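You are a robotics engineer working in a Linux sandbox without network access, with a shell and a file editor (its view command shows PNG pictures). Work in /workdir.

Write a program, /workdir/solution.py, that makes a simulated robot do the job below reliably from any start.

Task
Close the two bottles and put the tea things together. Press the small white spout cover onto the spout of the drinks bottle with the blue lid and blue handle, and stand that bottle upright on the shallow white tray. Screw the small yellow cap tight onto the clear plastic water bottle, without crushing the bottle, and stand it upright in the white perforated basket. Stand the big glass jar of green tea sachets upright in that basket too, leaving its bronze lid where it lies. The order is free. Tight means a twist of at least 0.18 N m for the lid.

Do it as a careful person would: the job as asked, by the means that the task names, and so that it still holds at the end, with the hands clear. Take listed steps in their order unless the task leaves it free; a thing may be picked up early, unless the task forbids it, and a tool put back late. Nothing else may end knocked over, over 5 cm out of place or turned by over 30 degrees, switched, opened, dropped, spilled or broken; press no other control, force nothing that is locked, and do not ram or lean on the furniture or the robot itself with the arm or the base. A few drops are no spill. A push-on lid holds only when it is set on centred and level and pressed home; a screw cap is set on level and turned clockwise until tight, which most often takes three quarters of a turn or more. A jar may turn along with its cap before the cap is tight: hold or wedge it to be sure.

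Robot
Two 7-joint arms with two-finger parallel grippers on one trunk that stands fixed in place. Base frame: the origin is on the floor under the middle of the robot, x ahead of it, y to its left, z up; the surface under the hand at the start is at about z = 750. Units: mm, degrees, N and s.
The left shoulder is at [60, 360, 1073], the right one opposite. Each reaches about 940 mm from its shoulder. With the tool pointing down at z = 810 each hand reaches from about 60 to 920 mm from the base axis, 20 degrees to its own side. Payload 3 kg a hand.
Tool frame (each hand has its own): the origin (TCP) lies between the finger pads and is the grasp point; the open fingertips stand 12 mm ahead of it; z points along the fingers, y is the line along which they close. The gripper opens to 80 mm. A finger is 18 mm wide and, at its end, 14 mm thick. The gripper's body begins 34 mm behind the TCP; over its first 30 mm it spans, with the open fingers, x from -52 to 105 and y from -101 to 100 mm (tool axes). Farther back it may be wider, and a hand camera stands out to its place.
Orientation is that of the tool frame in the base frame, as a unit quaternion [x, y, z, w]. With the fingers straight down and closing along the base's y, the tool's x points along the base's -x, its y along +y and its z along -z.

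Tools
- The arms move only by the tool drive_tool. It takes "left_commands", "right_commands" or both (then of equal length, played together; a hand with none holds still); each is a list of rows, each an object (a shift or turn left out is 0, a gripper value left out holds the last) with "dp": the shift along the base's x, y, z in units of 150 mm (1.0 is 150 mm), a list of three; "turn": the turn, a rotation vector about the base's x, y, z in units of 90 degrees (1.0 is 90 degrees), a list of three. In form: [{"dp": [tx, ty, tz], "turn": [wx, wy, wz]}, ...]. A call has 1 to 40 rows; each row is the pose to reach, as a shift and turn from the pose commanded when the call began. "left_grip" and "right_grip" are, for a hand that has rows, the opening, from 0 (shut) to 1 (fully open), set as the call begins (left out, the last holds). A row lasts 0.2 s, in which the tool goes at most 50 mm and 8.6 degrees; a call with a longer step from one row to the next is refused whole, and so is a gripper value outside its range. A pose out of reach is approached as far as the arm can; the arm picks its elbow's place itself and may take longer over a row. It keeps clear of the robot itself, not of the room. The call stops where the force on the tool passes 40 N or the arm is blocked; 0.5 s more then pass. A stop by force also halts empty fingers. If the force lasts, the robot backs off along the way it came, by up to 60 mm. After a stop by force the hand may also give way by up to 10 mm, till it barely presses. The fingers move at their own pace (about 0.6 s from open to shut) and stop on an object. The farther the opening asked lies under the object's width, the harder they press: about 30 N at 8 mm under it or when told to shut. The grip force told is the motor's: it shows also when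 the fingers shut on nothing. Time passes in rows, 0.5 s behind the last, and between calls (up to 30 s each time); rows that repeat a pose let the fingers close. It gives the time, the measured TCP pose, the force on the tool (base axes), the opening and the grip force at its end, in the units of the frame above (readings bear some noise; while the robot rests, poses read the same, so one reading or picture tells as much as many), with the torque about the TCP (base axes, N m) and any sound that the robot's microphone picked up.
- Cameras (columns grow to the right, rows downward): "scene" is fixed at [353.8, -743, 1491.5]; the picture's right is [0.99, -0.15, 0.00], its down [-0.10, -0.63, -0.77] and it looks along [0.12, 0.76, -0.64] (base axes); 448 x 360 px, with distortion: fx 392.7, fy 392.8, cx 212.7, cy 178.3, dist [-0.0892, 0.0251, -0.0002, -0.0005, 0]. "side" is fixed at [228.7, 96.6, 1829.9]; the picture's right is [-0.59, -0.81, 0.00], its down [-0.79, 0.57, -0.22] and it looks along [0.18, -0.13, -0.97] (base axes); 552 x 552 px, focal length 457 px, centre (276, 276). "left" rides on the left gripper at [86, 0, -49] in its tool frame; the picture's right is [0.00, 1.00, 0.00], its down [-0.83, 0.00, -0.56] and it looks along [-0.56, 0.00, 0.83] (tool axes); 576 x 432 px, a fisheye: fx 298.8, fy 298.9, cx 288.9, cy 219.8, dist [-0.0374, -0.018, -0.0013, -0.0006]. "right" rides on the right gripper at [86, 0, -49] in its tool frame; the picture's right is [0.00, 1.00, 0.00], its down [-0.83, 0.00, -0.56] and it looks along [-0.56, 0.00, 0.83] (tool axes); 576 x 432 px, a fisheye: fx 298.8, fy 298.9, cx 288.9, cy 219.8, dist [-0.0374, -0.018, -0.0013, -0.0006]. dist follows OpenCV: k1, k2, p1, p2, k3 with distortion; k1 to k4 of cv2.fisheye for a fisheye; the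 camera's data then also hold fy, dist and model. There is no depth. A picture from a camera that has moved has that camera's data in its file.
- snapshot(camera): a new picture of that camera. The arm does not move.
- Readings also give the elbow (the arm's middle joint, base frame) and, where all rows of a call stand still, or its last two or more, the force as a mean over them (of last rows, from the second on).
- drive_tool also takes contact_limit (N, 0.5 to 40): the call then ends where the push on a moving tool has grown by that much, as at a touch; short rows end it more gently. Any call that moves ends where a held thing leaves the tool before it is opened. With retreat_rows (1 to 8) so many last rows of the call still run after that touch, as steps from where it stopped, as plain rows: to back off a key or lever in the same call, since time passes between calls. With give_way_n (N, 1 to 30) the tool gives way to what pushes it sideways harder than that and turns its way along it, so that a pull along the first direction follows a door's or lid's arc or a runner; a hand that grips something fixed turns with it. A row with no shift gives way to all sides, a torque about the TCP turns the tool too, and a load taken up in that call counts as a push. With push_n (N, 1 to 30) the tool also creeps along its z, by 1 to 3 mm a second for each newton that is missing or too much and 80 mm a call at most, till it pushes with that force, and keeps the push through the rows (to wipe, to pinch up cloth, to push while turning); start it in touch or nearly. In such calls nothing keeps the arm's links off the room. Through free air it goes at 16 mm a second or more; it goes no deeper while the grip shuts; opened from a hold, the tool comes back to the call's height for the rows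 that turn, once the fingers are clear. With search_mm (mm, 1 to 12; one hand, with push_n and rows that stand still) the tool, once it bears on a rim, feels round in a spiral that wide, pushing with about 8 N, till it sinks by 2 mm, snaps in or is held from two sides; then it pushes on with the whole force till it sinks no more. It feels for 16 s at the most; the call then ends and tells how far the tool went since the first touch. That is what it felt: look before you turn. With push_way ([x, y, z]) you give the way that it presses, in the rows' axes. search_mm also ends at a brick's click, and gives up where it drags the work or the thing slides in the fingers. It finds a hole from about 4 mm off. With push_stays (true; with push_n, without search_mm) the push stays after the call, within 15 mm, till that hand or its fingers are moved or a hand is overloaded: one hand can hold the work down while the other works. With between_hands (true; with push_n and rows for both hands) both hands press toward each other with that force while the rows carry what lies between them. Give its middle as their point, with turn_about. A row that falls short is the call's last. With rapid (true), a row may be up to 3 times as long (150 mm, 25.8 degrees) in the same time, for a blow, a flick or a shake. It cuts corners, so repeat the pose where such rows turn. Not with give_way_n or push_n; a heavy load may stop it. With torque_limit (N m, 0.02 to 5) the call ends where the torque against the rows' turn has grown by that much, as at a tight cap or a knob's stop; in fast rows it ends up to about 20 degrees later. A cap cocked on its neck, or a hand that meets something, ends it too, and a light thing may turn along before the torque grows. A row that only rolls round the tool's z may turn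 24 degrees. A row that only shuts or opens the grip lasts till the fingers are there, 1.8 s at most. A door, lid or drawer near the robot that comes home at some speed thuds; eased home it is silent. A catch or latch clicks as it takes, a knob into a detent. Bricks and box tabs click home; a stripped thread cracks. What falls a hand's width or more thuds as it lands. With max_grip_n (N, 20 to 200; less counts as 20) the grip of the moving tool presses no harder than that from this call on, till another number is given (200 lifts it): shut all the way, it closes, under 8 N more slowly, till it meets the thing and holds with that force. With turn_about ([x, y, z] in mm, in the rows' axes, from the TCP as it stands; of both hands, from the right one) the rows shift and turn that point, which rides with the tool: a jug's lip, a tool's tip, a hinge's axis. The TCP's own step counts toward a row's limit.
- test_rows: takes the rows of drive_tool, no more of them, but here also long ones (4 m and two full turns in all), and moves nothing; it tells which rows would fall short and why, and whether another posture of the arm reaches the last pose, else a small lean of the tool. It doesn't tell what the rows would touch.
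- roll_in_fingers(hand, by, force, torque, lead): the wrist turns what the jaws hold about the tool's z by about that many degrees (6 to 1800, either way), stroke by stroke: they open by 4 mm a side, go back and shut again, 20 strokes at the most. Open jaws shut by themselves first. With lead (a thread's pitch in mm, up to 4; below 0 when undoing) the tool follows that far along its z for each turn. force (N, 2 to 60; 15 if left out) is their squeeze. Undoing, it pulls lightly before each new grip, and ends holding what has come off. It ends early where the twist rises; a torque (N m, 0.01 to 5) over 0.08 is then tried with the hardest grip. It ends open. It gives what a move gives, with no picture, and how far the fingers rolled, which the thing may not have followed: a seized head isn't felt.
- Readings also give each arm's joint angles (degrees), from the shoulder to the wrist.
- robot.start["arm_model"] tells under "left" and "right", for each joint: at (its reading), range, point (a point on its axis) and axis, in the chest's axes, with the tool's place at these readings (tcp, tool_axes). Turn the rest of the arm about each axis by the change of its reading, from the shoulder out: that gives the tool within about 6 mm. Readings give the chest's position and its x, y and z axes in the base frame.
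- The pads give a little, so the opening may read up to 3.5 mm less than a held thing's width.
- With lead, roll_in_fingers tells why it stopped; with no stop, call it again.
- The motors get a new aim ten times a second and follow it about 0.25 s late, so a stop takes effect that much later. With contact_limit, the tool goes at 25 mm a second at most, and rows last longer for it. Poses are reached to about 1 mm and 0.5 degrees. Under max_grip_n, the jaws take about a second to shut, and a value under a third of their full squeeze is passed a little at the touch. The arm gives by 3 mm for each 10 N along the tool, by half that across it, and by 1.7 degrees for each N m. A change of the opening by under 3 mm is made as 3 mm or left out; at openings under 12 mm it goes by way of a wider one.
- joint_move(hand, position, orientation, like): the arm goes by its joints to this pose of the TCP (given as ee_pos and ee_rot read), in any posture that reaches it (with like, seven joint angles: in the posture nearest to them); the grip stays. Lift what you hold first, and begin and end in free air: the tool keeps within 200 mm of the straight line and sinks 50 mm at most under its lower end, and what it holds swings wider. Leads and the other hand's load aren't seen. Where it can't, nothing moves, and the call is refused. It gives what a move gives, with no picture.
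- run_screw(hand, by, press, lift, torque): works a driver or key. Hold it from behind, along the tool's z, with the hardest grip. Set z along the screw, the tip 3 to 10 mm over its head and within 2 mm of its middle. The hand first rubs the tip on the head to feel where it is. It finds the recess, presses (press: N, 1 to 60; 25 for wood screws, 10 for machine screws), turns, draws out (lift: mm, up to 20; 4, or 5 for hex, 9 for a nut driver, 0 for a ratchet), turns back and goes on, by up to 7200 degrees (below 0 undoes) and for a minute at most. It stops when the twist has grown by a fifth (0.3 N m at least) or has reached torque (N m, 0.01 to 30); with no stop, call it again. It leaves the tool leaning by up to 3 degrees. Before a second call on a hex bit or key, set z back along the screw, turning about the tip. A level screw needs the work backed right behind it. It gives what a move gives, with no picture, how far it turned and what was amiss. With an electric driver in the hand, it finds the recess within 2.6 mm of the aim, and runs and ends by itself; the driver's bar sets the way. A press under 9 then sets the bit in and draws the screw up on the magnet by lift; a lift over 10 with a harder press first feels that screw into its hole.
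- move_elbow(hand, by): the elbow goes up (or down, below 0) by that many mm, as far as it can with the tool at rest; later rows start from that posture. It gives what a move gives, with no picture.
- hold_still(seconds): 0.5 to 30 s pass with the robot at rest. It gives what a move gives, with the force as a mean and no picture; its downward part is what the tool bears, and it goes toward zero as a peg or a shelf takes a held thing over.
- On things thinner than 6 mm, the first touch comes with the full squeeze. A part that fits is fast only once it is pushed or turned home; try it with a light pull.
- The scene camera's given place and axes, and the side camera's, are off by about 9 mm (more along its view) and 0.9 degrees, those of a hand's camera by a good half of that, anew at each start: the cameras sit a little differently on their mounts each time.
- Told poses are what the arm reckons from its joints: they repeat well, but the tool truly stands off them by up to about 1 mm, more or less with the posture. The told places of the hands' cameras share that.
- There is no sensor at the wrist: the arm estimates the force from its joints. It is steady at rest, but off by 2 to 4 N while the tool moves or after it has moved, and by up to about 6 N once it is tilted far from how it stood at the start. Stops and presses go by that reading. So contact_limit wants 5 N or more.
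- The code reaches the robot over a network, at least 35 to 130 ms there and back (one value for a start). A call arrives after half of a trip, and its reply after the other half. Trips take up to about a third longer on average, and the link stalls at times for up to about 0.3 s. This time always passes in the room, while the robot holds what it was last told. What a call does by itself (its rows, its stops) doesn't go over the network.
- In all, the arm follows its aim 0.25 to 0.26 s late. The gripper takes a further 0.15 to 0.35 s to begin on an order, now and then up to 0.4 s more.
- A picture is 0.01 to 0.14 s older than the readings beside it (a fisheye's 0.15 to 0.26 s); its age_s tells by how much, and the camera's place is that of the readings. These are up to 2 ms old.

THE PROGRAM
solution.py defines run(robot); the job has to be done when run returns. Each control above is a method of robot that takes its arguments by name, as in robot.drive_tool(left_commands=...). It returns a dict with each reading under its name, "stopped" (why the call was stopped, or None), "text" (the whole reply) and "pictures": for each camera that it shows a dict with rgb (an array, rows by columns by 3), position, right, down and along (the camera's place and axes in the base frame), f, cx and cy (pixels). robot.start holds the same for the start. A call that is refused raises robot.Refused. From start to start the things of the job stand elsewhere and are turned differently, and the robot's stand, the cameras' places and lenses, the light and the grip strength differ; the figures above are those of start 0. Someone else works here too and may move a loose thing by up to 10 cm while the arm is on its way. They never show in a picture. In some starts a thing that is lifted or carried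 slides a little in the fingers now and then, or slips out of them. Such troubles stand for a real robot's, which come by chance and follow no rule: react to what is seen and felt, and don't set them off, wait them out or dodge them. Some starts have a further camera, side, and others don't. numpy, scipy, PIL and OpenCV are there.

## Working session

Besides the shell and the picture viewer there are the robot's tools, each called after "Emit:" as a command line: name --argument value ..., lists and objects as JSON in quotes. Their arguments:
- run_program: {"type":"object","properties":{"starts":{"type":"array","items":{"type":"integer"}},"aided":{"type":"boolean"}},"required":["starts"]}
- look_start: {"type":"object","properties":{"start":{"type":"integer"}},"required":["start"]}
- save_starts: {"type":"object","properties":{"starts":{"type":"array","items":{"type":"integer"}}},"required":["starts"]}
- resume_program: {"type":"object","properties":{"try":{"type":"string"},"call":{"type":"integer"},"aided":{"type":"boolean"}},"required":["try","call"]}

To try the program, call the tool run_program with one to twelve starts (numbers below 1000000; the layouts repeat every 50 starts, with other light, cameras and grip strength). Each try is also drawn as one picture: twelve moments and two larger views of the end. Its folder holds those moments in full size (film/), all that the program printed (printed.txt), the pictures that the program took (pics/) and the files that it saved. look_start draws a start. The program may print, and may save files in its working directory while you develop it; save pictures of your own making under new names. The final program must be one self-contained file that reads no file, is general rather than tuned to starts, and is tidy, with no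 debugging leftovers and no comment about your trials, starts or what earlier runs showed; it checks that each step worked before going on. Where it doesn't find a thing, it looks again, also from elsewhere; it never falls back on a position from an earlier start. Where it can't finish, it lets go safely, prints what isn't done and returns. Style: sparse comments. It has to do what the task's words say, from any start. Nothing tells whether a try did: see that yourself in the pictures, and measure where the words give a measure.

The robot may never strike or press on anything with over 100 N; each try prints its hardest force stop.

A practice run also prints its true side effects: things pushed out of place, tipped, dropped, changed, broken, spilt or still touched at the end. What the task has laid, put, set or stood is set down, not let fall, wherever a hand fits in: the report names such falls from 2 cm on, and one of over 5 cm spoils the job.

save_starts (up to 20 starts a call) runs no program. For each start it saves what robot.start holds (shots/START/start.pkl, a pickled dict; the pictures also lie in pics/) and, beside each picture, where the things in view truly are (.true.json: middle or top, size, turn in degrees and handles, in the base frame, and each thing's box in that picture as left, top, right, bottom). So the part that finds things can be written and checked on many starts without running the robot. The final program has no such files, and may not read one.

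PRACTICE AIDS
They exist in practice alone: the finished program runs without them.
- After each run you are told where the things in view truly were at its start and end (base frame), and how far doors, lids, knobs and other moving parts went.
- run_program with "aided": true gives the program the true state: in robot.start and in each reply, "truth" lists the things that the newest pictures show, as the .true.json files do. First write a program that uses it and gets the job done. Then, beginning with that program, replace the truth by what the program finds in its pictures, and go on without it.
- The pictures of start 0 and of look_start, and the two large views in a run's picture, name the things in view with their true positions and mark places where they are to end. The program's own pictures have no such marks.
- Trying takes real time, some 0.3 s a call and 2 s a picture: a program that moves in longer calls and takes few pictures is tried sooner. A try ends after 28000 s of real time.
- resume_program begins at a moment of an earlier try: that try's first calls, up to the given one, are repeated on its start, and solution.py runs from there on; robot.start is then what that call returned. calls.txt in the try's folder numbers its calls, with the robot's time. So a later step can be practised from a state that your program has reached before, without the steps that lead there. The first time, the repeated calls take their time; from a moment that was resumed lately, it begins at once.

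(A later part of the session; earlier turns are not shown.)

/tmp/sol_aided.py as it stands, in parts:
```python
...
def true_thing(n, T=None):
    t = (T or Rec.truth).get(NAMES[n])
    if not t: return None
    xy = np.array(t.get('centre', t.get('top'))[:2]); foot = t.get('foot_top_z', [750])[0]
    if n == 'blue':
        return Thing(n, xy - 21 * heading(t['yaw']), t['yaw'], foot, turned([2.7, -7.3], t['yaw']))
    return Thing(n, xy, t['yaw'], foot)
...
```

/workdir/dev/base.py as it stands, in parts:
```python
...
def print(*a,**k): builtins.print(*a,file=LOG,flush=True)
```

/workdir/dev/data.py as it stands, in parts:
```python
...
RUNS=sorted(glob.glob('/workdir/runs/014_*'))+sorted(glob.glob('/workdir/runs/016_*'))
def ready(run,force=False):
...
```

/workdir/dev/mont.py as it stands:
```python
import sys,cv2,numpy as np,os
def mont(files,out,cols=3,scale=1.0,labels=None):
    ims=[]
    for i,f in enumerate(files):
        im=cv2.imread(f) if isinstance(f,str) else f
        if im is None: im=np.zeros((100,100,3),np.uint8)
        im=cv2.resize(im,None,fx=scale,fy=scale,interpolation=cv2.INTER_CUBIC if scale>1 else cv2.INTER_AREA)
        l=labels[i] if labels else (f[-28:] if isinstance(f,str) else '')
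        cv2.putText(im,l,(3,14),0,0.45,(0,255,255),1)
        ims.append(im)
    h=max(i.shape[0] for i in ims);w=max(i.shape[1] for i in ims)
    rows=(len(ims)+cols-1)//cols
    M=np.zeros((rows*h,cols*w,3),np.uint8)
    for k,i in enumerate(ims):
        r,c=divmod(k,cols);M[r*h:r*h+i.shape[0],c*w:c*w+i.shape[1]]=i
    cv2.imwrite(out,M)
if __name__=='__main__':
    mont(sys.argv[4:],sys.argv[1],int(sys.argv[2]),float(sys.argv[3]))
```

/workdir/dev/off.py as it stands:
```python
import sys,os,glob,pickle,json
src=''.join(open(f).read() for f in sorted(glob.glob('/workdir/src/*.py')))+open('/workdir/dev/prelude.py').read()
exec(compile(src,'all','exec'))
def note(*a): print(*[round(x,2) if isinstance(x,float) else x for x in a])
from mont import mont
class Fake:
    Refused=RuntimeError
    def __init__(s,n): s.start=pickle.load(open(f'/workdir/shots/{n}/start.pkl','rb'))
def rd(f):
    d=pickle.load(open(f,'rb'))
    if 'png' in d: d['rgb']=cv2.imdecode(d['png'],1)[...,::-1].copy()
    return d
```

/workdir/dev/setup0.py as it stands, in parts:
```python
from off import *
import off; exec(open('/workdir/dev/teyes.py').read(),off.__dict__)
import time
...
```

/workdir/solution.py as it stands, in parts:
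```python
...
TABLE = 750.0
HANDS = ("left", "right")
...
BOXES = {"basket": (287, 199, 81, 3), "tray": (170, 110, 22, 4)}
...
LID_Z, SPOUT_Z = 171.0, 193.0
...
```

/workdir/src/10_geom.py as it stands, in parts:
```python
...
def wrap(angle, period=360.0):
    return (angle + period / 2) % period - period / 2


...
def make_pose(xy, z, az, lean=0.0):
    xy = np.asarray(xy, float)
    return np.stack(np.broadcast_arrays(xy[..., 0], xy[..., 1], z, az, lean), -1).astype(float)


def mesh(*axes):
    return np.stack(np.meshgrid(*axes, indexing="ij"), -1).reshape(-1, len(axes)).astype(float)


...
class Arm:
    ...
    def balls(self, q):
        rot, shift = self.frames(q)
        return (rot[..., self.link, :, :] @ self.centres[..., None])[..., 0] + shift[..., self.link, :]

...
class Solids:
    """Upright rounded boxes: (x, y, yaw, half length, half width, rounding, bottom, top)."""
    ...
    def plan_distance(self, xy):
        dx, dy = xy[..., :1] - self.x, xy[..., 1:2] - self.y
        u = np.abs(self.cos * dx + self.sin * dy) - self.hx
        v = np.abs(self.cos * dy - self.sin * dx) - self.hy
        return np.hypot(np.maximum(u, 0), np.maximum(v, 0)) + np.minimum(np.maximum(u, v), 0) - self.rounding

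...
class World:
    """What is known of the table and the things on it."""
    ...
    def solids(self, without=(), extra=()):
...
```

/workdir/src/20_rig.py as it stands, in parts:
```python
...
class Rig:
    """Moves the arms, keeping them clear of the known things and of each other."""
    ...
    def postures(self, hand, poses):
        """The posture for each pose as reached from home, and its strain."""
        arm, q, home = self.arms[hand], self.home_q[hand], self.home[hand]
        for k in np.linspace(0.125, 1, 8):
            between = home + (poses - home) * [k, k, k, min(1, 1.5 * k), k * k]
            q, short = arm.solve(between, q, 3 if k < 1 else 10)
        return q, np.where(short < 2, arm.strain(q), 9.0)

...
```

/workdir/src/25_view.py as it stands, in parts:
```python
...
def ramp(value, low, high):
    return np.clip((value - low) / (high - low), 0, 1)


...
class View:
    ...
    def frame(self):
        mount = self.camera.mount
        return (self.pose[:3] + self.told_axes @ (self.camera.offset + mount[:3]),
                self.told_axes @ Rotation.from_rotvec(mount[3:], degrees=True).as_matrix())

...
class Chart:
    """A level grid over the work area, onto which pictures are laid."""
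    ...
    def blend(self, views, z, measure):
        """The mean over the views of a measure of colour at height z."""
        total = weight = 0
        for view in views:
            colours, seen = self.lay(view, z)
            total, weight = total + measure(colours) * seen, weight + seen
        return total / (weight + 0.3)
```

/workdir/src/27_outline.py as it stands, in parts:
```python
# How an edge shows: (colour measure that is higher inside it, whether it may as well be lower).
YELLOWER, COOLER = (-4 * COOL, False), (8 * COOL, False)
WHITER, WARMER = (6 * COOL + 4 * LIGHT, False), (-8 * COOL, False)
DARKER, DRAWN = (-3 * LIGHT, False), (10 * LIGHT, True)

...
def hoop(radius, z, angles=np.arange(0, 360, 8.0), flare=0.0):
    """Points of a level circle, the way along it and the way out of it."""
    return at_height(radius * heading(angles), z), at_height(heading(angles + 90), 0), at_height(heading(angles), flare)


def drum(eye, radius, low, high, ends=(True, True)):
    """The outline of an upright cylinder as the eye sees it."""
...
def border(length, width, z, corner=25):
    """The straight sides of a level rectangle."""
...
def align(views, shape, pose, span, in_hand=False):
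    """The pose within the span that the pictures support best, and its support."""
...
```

View /workdir/view/a.png

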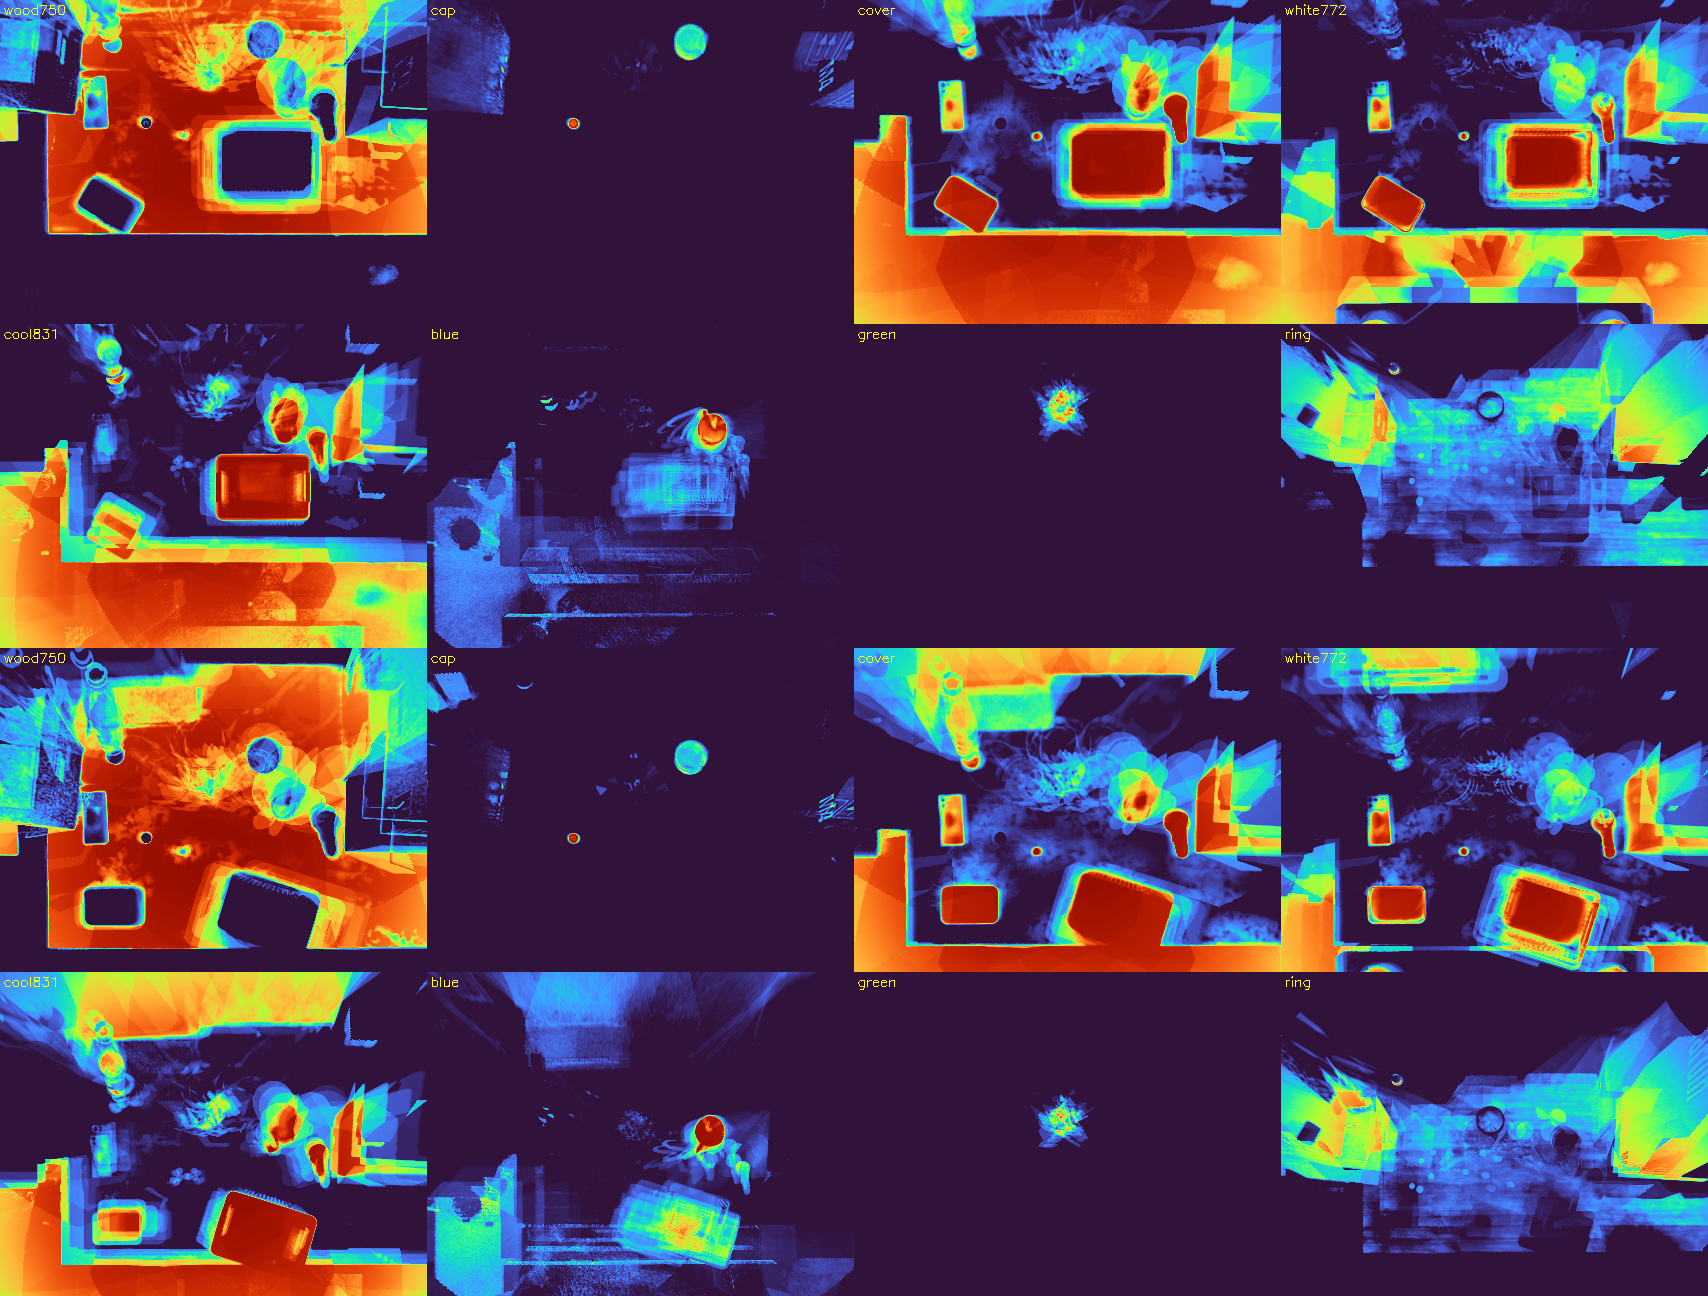

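```bash
cd /workdir; cat > src/30_eyes.py <<'E'


def near_arc(eye, half):
    return np.degrees(np.arctan2(eye[1], eye[0])) + np.arange(-half, half + 1, 8.0)


# The edges that each thing shows to an eye, in its own frame.
SHAPES = {
    "water": lambda eye: [(hoop(16.2, 199.3, near_arc(eye, 100), -1), YELLOWER),
                          (hoop(14.4, 201.8, near_arc(eye, 80)), BLUER), (hoop(12.2, 213.9), DRAWN)],
    "capped": lambda eye: [(drum(eye, 15.1, 198.3, 216.3), YELLOWER)],
    "jar": lambda eye: [(hoop(41.5, 177), DRAWN), (hoop(41, 201), DRAWN),
                        (drum(eye, 61.8, 10, 154, (False, True)), DRAWN)],
    "blue": lambda eye: [(drum(eye, 43.5, 132, 165.7), COOLER)],
    "spout": lambda eye: [(drum(eye, 5.9, 170, 192.3), WARMER), (hoop(3.2, 193.8), DARKER)],
    "covered": lambda eye: [(drum(eye, 11.6, LID_Z, LID_Z + 31), WARMER)],
    "cap": lambda eye: [(drum(eye, 15.2, 0.5, 12.8), YELLOWER)],
    "cover": lambda eye: [(drum(eye, 11.6, 0.7, 31.4), COOLER)],
    "basket": lambda eye: [(border(287, 199, 80), WHITER)],
    "tray": lambda eye: [(border(170, 110, 21), WHITER)],
}


def yellow(colours):
    return ramp(-colours @ COOL, 0.1, 0.6)


def grey(colours):
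    return ramp(colours @ COOL, 0.05, 0.25)


def white(colours):
    return ramp(colours @ COOL, 0.1, 0.22) * ramp(colours @ LIGHT, -0.3, 0.1)


def blue(colours):
    return ramp(colours @ COOL, 0.33, 0.55)


def green(colours):
    return ramp(colours[..., 1] - np.maximum(colours[..., 0], colours[..., 2]), 0.05, 0.15)


def wooden(colours):
    cool = colours @ COOL
    return ramp(cool, 0.22, 0.14) * ramp(cool, -0.3, -0.2) * ramp(colours @ LIGHT, -0.9, -0.6)


# Patches of colour that give a thing away: (height, colour, length, width, rounding, width of the surround).
PATCHES = {
    "basket": [(80, grey, 287, 199, 25, 20)],
    "tray": [(21, white, 170, 110, 15, 15)],
    "jar": [(80, green, 80, 80, 40, 40)],
    "blue": [(160, blue, 84, 84, 42, 25)],
    "water": [(200, yellow, 34, 34, 17, 10), (70, grey, 60, 60, 30, 25)],
    "cap": [(8, yellow, 30, 30, 15, 15)],
    "cover": [(22, grey, 22, 22, 11, 15)],
}


def candidates(chart, views, name, allowed, most=5):
    """The places and headings where the thing's colours stand out most."""
    yaws = np.arange(0, 180, 6) if name in BOXES else np.zeros(1)
    scores = np.zeros((len(yaws), *allowed.shape), np.float32)
    for z, colour, length, width, rounding, surround in PATCHES[name]:
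        picture = chart.blend(views, TABLE + z, colour)
        reach = int((np.hypot(length, width) / 2 + surround) / chart.step)
        cells = mesh(*[np.arange(-reach, reach + 1) * chart.step] * 2).reshape(2 * reach + 1, -1, 2)
        for score, yaw in zip(scores, yaws):
            out = Solids([0, 0, yaw, length / 2 - rounding, width / 2 - rounding, rounding, 0, 0]).plan_distance(cells)
            inner, outer = (out < 0) & (out > -2 * surround), (out > 0) & (out < surround)
            score += cv2.filter2D(picture, -1, (inner / inner.sum() - outer / outer.sum())[..., 0])
    best = np.where(allowed, scores.max(0), -1)
    for _ in range(most):
        cell = np.unravel_index(best.argmax(), best.shape)
        yield make_pose(chart.xy[cell], TABLE, yaws[scores[:, cell[0], cell[1]].argmax()])
        best[np.linalg.norm(chart.xy - chart.xy[cell], axis=-1) < 30] = -1
E
python3 - <<'E'
s=open('/workdir/src/27_outline.py').read()
s=s.replace("YELLOWER, COOLER = (-4 * COOL, False), (8 * COOL, False)\nWHITER, WARMER = (6 * COOL + 4 * LIGHT, False), (-8 * COOL, False)\n","YELLOWER, BLUER = (-4 * COOL, False), (4 * COOL, False)\nWARMER, COOLER = (-8 * COOL, False), (8 * COOL, False)\nWHITER = (6 * COOL + 4 * LIGHT, False)\n")
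open('/workdir/src/27_outline.py','w').write(s)
E
cat > /tmp/f.py <<'E'
import sys,time; sys.path.insert(0,'/workdir/dev')
from data import *
ch=Chart(3.0)
for run in RUNS:
    cams,vs=ready(run); sv=[v for v in vs if v.tag in('first','survey')]
    w=World(); w.corner=np.array([240,445])+sv[0].shift
    rel=ch.xy-w.corner
    allowed=(rel[...,0]>0)&(rel[...,1]<0)&(w.solids().plan_distance(ch.xy)[...,[0,1,5,6,8]].min(-1)>0)
    t=time.time(); out=[]
    for n in PATCHES:
        T=true_thing(n,sv[-1].T); R=[]
        for p in candidates(ch,sv,n,allowed,3):
            sp={'jar':20,'blue':12}.get(n,8)
            q,s=align(sv,SHAPES[n],p,(sp,sp,0,5*(n in BOXES),0)); R.append((s,q,p))
        k=int(np.argmax([r[0] for r in R])); s,q,p=R[k]
        others=[r[0] for r in R if np.linalg.norm(r[1][:2]-q[:2])>10]
        out.append(f"{n}#{k} c{np.linalg.norm(p[:2]-T.xy):.0f} {(q[:2]-T.xy).round(1)}{'%.1f'%wrap(q[3]-T.yaw,180) if n in BOXES else ''} {s:.2f}/{max(others,default=0):.2f}".replace('0.','.'))
    print(run[-2:],'|'.join(out),round(time.time()-t))
E
time python3 /tmp/f.py
```

```text
t0 basket#0 c2 [-.2  .4]-.2 .62/.33|tray#0 c1 [.5 .8].5 .47/.27|jar#1 c26 [-.8 -1. ] .20/.00|blue#0 c4 [-1.9  . ] .52/-.03|water#0 c6 [.6 .2] .28/.00|cap#0 c1 [.  .6] .61/-.05|cover#0 c1 [.  .9] .34/.08 6
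17 basket#0 c2 [ .5 -.3]-.2 .59/.33|tray#0 c2 [.2 .3].4 .49/.29|jar#0 c8 [2.3 .7] .18/.08|blue#0 c8 [.5 .7] .46/.00|water#0 c9 [1.8 .1] .14/-.01|cap#0 c0 [.2 .2] .59/-.01|cover#0 c2 [.2 .1] .37/.04 6
t1 basket#0 c4 [-.7  .4].1 .59/.33|tray#0 c1 [-.8  .9].3 .50/.29|jar#1 c31 [-1.7 -.2] .19/.00|blue#0 c3 [-.8 -.6] .57/.13|water#2 c9 [.9 .9] .26/.01|cap#0 c3 [-1.1  .9] .53/-.07|cover#0 c2 [-.4  .6] .23/.15 6
t2 basket#0 c3 [-.6  1. ]-.3 .61/.30|tray#0 c2 [.3 1.4].1 .37/.25|jar#2 c35 [.3 .1] .21/.00|blue#0 c3 [.9 .3] .52/.12|water#0 c5 [2.9 .8] .19/.02|cap#0 c2 [.8 1.6] .61/-.03|cover#0 c1 [.6 1.2] .41/.11 7
t3 basket#0 c2 [-.2  .4].5 .59/.32|tray#0 c1 [-.4  .1].3 .50/.32|jar#2 c33 [-.8  .9] .19/.00|blue#0 c4 [.8 .4] .50/.00|water#1 c295 [-163.4  242.1] .01/-.00|cap#0 c2 [-.2  .5] .59/-.03|cover#0 c3 [-.1  .6] .35/.14 6
t4 basket#0 c2 [.4 .4].3 .61/.32|tray#0 c1 [.5 .7]-.1 .53/.32|jar#0 c8 [2.9 .8] .20/.00|blue#0 c6 [-.3  .6] .51/.11|water#1 c8 [1.1 1.6] .25/-.01|cap#0 c1 [.5 .9] .58/-.03|cover#0 c3 [.9 .8] .35/.08 6
t5 basket#0 c4 [-.5 -.7]-.5 .64/.31|tray#0 c1 [-.9  .9].5 .51/.36|jar#2 c32 [-.8 -. ] .21/.00|blue#0 c6 [.2 .1] .52/.00|water#1 c11 [.5 .4] .15/.02|cap#0 c1 [.  .2] .60/.00|cover#0 c2 [-.2  .1] .40/.13 5
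t6 basket#0 c3 [ 2.7 -1.8].5 .51/.27|tray#0 c1 [-.3  .8].2 .53/.35|jar#1 c23 [3.8 . ] .19/.00|blue#0 c2 [2.2 .2] .47/.04|water#0 c3 [1. 1.] .25/.01|cap#0 c1 [.6 1. ] .61/.01|cover#0 c0 [.9 .4] .37/.10 5
t7 basket#0 c6 [ .4 -.8]-.4 .52/.18|tray#0 c4 [2.1 1.1]-.6 .43/.25|jar#0 c6 [ .7 -.7] .19/.00|blue#0 c3 [1.3 .5] .49/.00|water#1 c5 [3.5 .8] .28/-.01|cap#0 c2 [1.9 .5] .59/-.02|cover#0 c2 [1.8 .8] .34/.11 5
t8 basket#0 c1 [-.6  .6].5 .54/.27|tray#0 c1 [.6 1.4]-.5 .50/.26|jar#2 c30 [ 2.3 -1.3] .18/.00|blue#0 c7 [.1 .9] .44/.00|water#0 c534 [ -88.5 -517. ] .02/.02|cap#0 c2 [.5 .8] .59/-.01|cover#0 c1 [.5 .9] .34/.11 6
real	1m4.756s
user	1m5.688s
sys	0m1.138s
```

```bash
cd /workdir; cat > /tmp/f.py <<'E'
import sys,time; sys.path.insert(0,'/workdir/dev')
from data import *
ch=Chart(2.0)
def img(m,lo,hi,c): 
    i,j=((c-ch.xy[0,0])/ch.step).astype(int); m=np.pad(m,60)[i:i+120,j:j+120]
    return cv2.resize(cv2.applyColorMap(np.uint8(ramp(m,lo,hi)*255)[::-1,::-1].copy(),cv2.COLORMAP_TURBO),None,fx=2,fy=2,interpolation=0)
ims=[];lab=[]
def ridge(c):
    y=-c@COOL; return np.clip(y-cv2.GaussianBlur(y,(0,0),3),-0.15,0.15)
for run in (RUNS[1],RUNS[4],RUNS[6],RUNS[9],RUNS[3]):
    cams,vs=ready(run); sv=[v for v in vs if v.tag in('first','survey')]; c=true_thing('water',sv[-1].T).xy
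    M={'ring':(ch.blend(sv,950,yellow),0,.5),'cool':(ch.blend(sv,950,lambda c:-c@COOL),-.4,.4),'ridge':(ch.blend(sv,950,ridge),-.1,.1),'g780':(ch.blend(sv,780,grey),0,1),'g830':(ch.blend(sv,830,grey),0,1),'g880':(ch.blend(sv,880,grey),0,1),'w':(ch.blend(sv,950,lambda c:1+0*c[...,0]),0,1)}
    for k,(m,lo,hi) in M.items(): ims.append(img(m,lo,hi,c)); lab.append(run[-2:]+k)
mont(ims,'view/a.png',7,1.0,lab)
E
time python3 /tmp/f.py
```

```text
real	0m23.654s
user	0m24.541s
sys	0m0.765s
```

View /workdir/view/a.png

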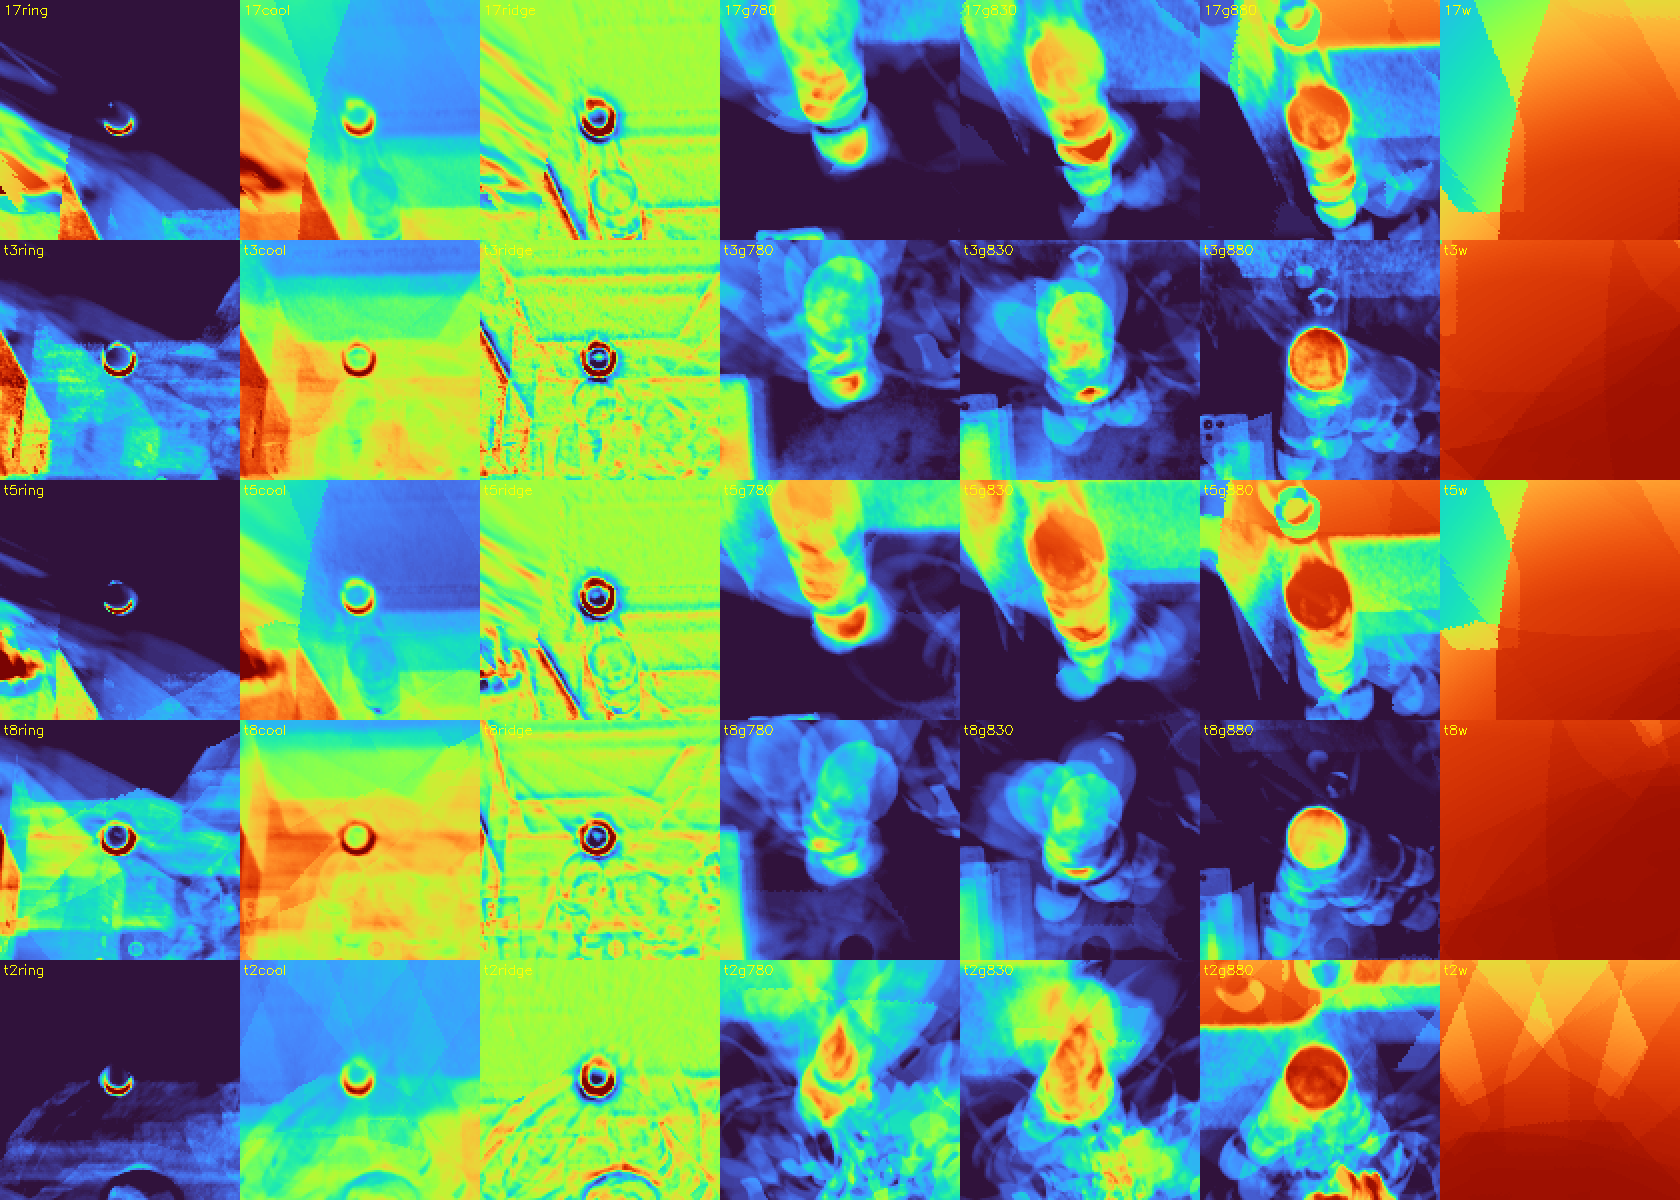

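```bash
cd /workdir; python3 - <<'E'
s=open('/workdir/src/30_eyes.py').read()
s=s.replace('''    return ramp(-colours @ COOL, 0.1, 0.6)
''','''    return ramp(-colours @ COOL, 0.3, 0.6)


def yellow_line(colours):
    cool = colours @ COOL
    return np.clip((cv2.GaussianBlur(cool, (0, 0), 2.5) - cool) / 0.2, -0.6, 0.6)
''')
s=s.replace('[(200, yellow, 34, 34, 17, 10), (70, grey, 60, 60, 30, 25)]','[(200, yellow_line, 34, 34, 17, 5), (130, grey, 62, 62, 31, 20)]').replace("(out > -2 * surround)","(out > -surround)")
s=s.replace('[(80, green, 80, 80, 40, 40)]','[(80, green, 100, 100, 50, 50)]')
open('/workdir/src/30_eyes.py','w').write(s)
E
cat > /tmp/f.py <<'E'
import sys,time; sys.path.insert(0,'/workdir/dev')
from data import *
ch=Chart(2.5)
for run in RUNS:
    cams,vs=ready(run); sv=[v for v in vs if v.tag in('first','survey')]
    w=World(); w.corner=np.array([240,445])+sv[0].shift
    rel=ch.xy-w.corner
    allowed=(rel[...,0]>0)&(rel[...,1]<0)&(w.solids().plan_distance(ch.xy)[...,[0,1,5,6,8]].min(-1)>0)
    t=time.time(); out=[]
    for n in PATCHES:
        T=true_thing(n,sv[-1].T); R=[]
        for p in candidates(ch,sv,n,allowed,3):
            sp={'jar':24,'blue':12}.get(n,8)
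            q,s=align(sv,SHAPES[n],p,(sp,sp,0,5*(n in BOXES),0)); R.append((s,q,p))
        k=int(np.argmax([r[0]-0.01*i for i,r in enumerate(R)])); s,q,p=R[k]
        others=[r[0] for r in R if np.linalg.norm(r[1][:2]-q[:2])>10]
        out.append(f"{n}#{k} c{np.linalg.norm(p[:2]-T.xy):.0f} {(q[:2]-T.xy).round(1)}{'%.1f'%wrap(q[3]-T.yaw,180) if n in BOXES else ''} {s:.2f}/{max(others,default=0):.2f}".replace('0.','.'))
    print(run[-2:],'|'.join(out[2:]),round(time.time()-t))
E
time python3 /tmp/f.py
```

```text
t0 jar#0 c4 [-.8 -.8] .20/.00|blue#0 c4 [-1.7 -.1] .52/-.03|water#0 c1 [.6 .2] .28/.05|cap#0 c0 [.  .6] .61/-.05|cover#0 c0 [.  .9] .34/.08 7
17 jar#0 c5 [2.4 .6] .18/.00|blue#0 c8 [.5 .7] .46/.03|water#0 c1 [1.8 .1] .14/.02|cap#0 c0 [.2 .2] .59/-.01|cover#0 c0 [.2 .1] .37/.04 6
t1 jar#0 c6 [-2.  -.4] .19/.00|blue#0 c1 [-.7 -.8] .57/.11|water#0 c2 [.9 .9] .26/.01|cap#0 c2 [-1.1  .9] .53/-.07|cover#0 c0 [-.4  .6] .23/.15 6
t2 jar#0 c5 [.1 .1] .21/.00|blue#0 c5 [.7 .2] .52/.09|water#0 c0 [2.9 .8] .19/.05|cap#0 c2 [.8 1.6] .61/-.03|cover#0 c2 [.6 1.2] .41/.11 6
t3 jar#0 c3 [-.8  .9] .19/.00|blue#0 c4 [.8 .4] .50/.00|water#0 c1 [.4 .6] .19/.02|cap#0 c0 [-.2  .5] .59/-.05|cover#0 c0 [-.1  .6] .35/.14 7
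t4 jar#0 c2 [3.  .8] .20/.00|blue#0 c6 [-.2  .7] .51/.00|water#0 c2 [1.1 1.6] .25/.03|cap#0 c0 [.5 .9] .58/-.03|cover#0 c2 [.9 .8] .35/.08 8
t5 jar#0 c2 [-.8  . ] .21/.00|blue#0 c5 [ .2 -.1] .51/.00|water#0 c1 [2.1 .8] .17/.01|cap#0 c0 [.  .2] .60/.00|cover#0 c2 [-.2  .1] .40/.13 7
t6 jar#0 c3 [ 3.9 -.1] .19/.00|blue#0 c4 [2.1 .4] .47/.00|water#0 c0 [1. 1.] .25/.01|cap#0 c0 [.6 1. ] .61/-.05|cover#0 c0 [.9 .4] .37/.10 6
t7 jar#0 c6 [ .7 -.7] .19/.00|blue#0 c1 [1.2 .5] .49/.07|water#0 c1 [3.5 .8] .28/-.00|cap#0 c0 [1.9 .5] .59/-.02|cover#0 c2 [1.8 .8] .34/.11 7
t8 jar#0 c4 [ 2.4 -1.3] .18/.00|blue#0 c10 [-.1  .8] .44/.02|water#0 c1 [.5 .5] .22/.01|cap#0 c0 [.5 .8] .59/-.02|cover#0 c0 [.5 .9] .34/.11 8
real	1m13.552s
user	1m14.963s
sys	0m0.891s
```

```bash
cd /workdir; cat > /tmp/f.py <<'E'
import sys,time; sys.path.insert(0,'/workdir/dev')
from off import *
w=World(); w.corner=np.array([240,445.]); rig=Rig(Fake(0),w)
rig.state=dict(rig.state)
for h in HANDS: rig.state[h+'_joint angles']=np.degrees(rig.postures(h,rig.parked[h][None])[0][0])
P=mesh((300,380,460,540),(-80,0,80),(1120,1180,1240,1300),(-150,-120,-90,-60,-30,0),(180,))
h='left'; q,s=rig.postures(h,P); arm=rig.arms[h]
low=(arm.balls(q)[...,2]-arm.radii).min(-1)
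for i in np.argsort(s)[:400:8]:
    if s[i]<0.9: print(P[i],round(s[i],2),np.degrees(q[i]).round(),round(low[i]))
print((s<0.9).sum())
E
python3 /tmp/f.py
```

```text
[ 460.   80. 1240. -120.  180.] 0.0 [ 138.  -60. -106.  133.  104.  121. -142.] 935
[ 380.    0. 1300. -120.  180.] 0.22 [ 144.  -61.  -95.  135.  109.  114. -154.] 995
[ 380.    0. 1240. -120.  180.] 0.36 [ 147.  -70. -101.  134.   97.  112. -158.] 935
[ 380.  -80. 1120. -150.  180.] 0.64 [  38.   42.   13.  122.  153.  161. -103.] 815
[ 540.    0. 1180.  -90.  180.] 0.76 [ 155.  -77. -111.  108.   97.  114. -169.] 875
40
```

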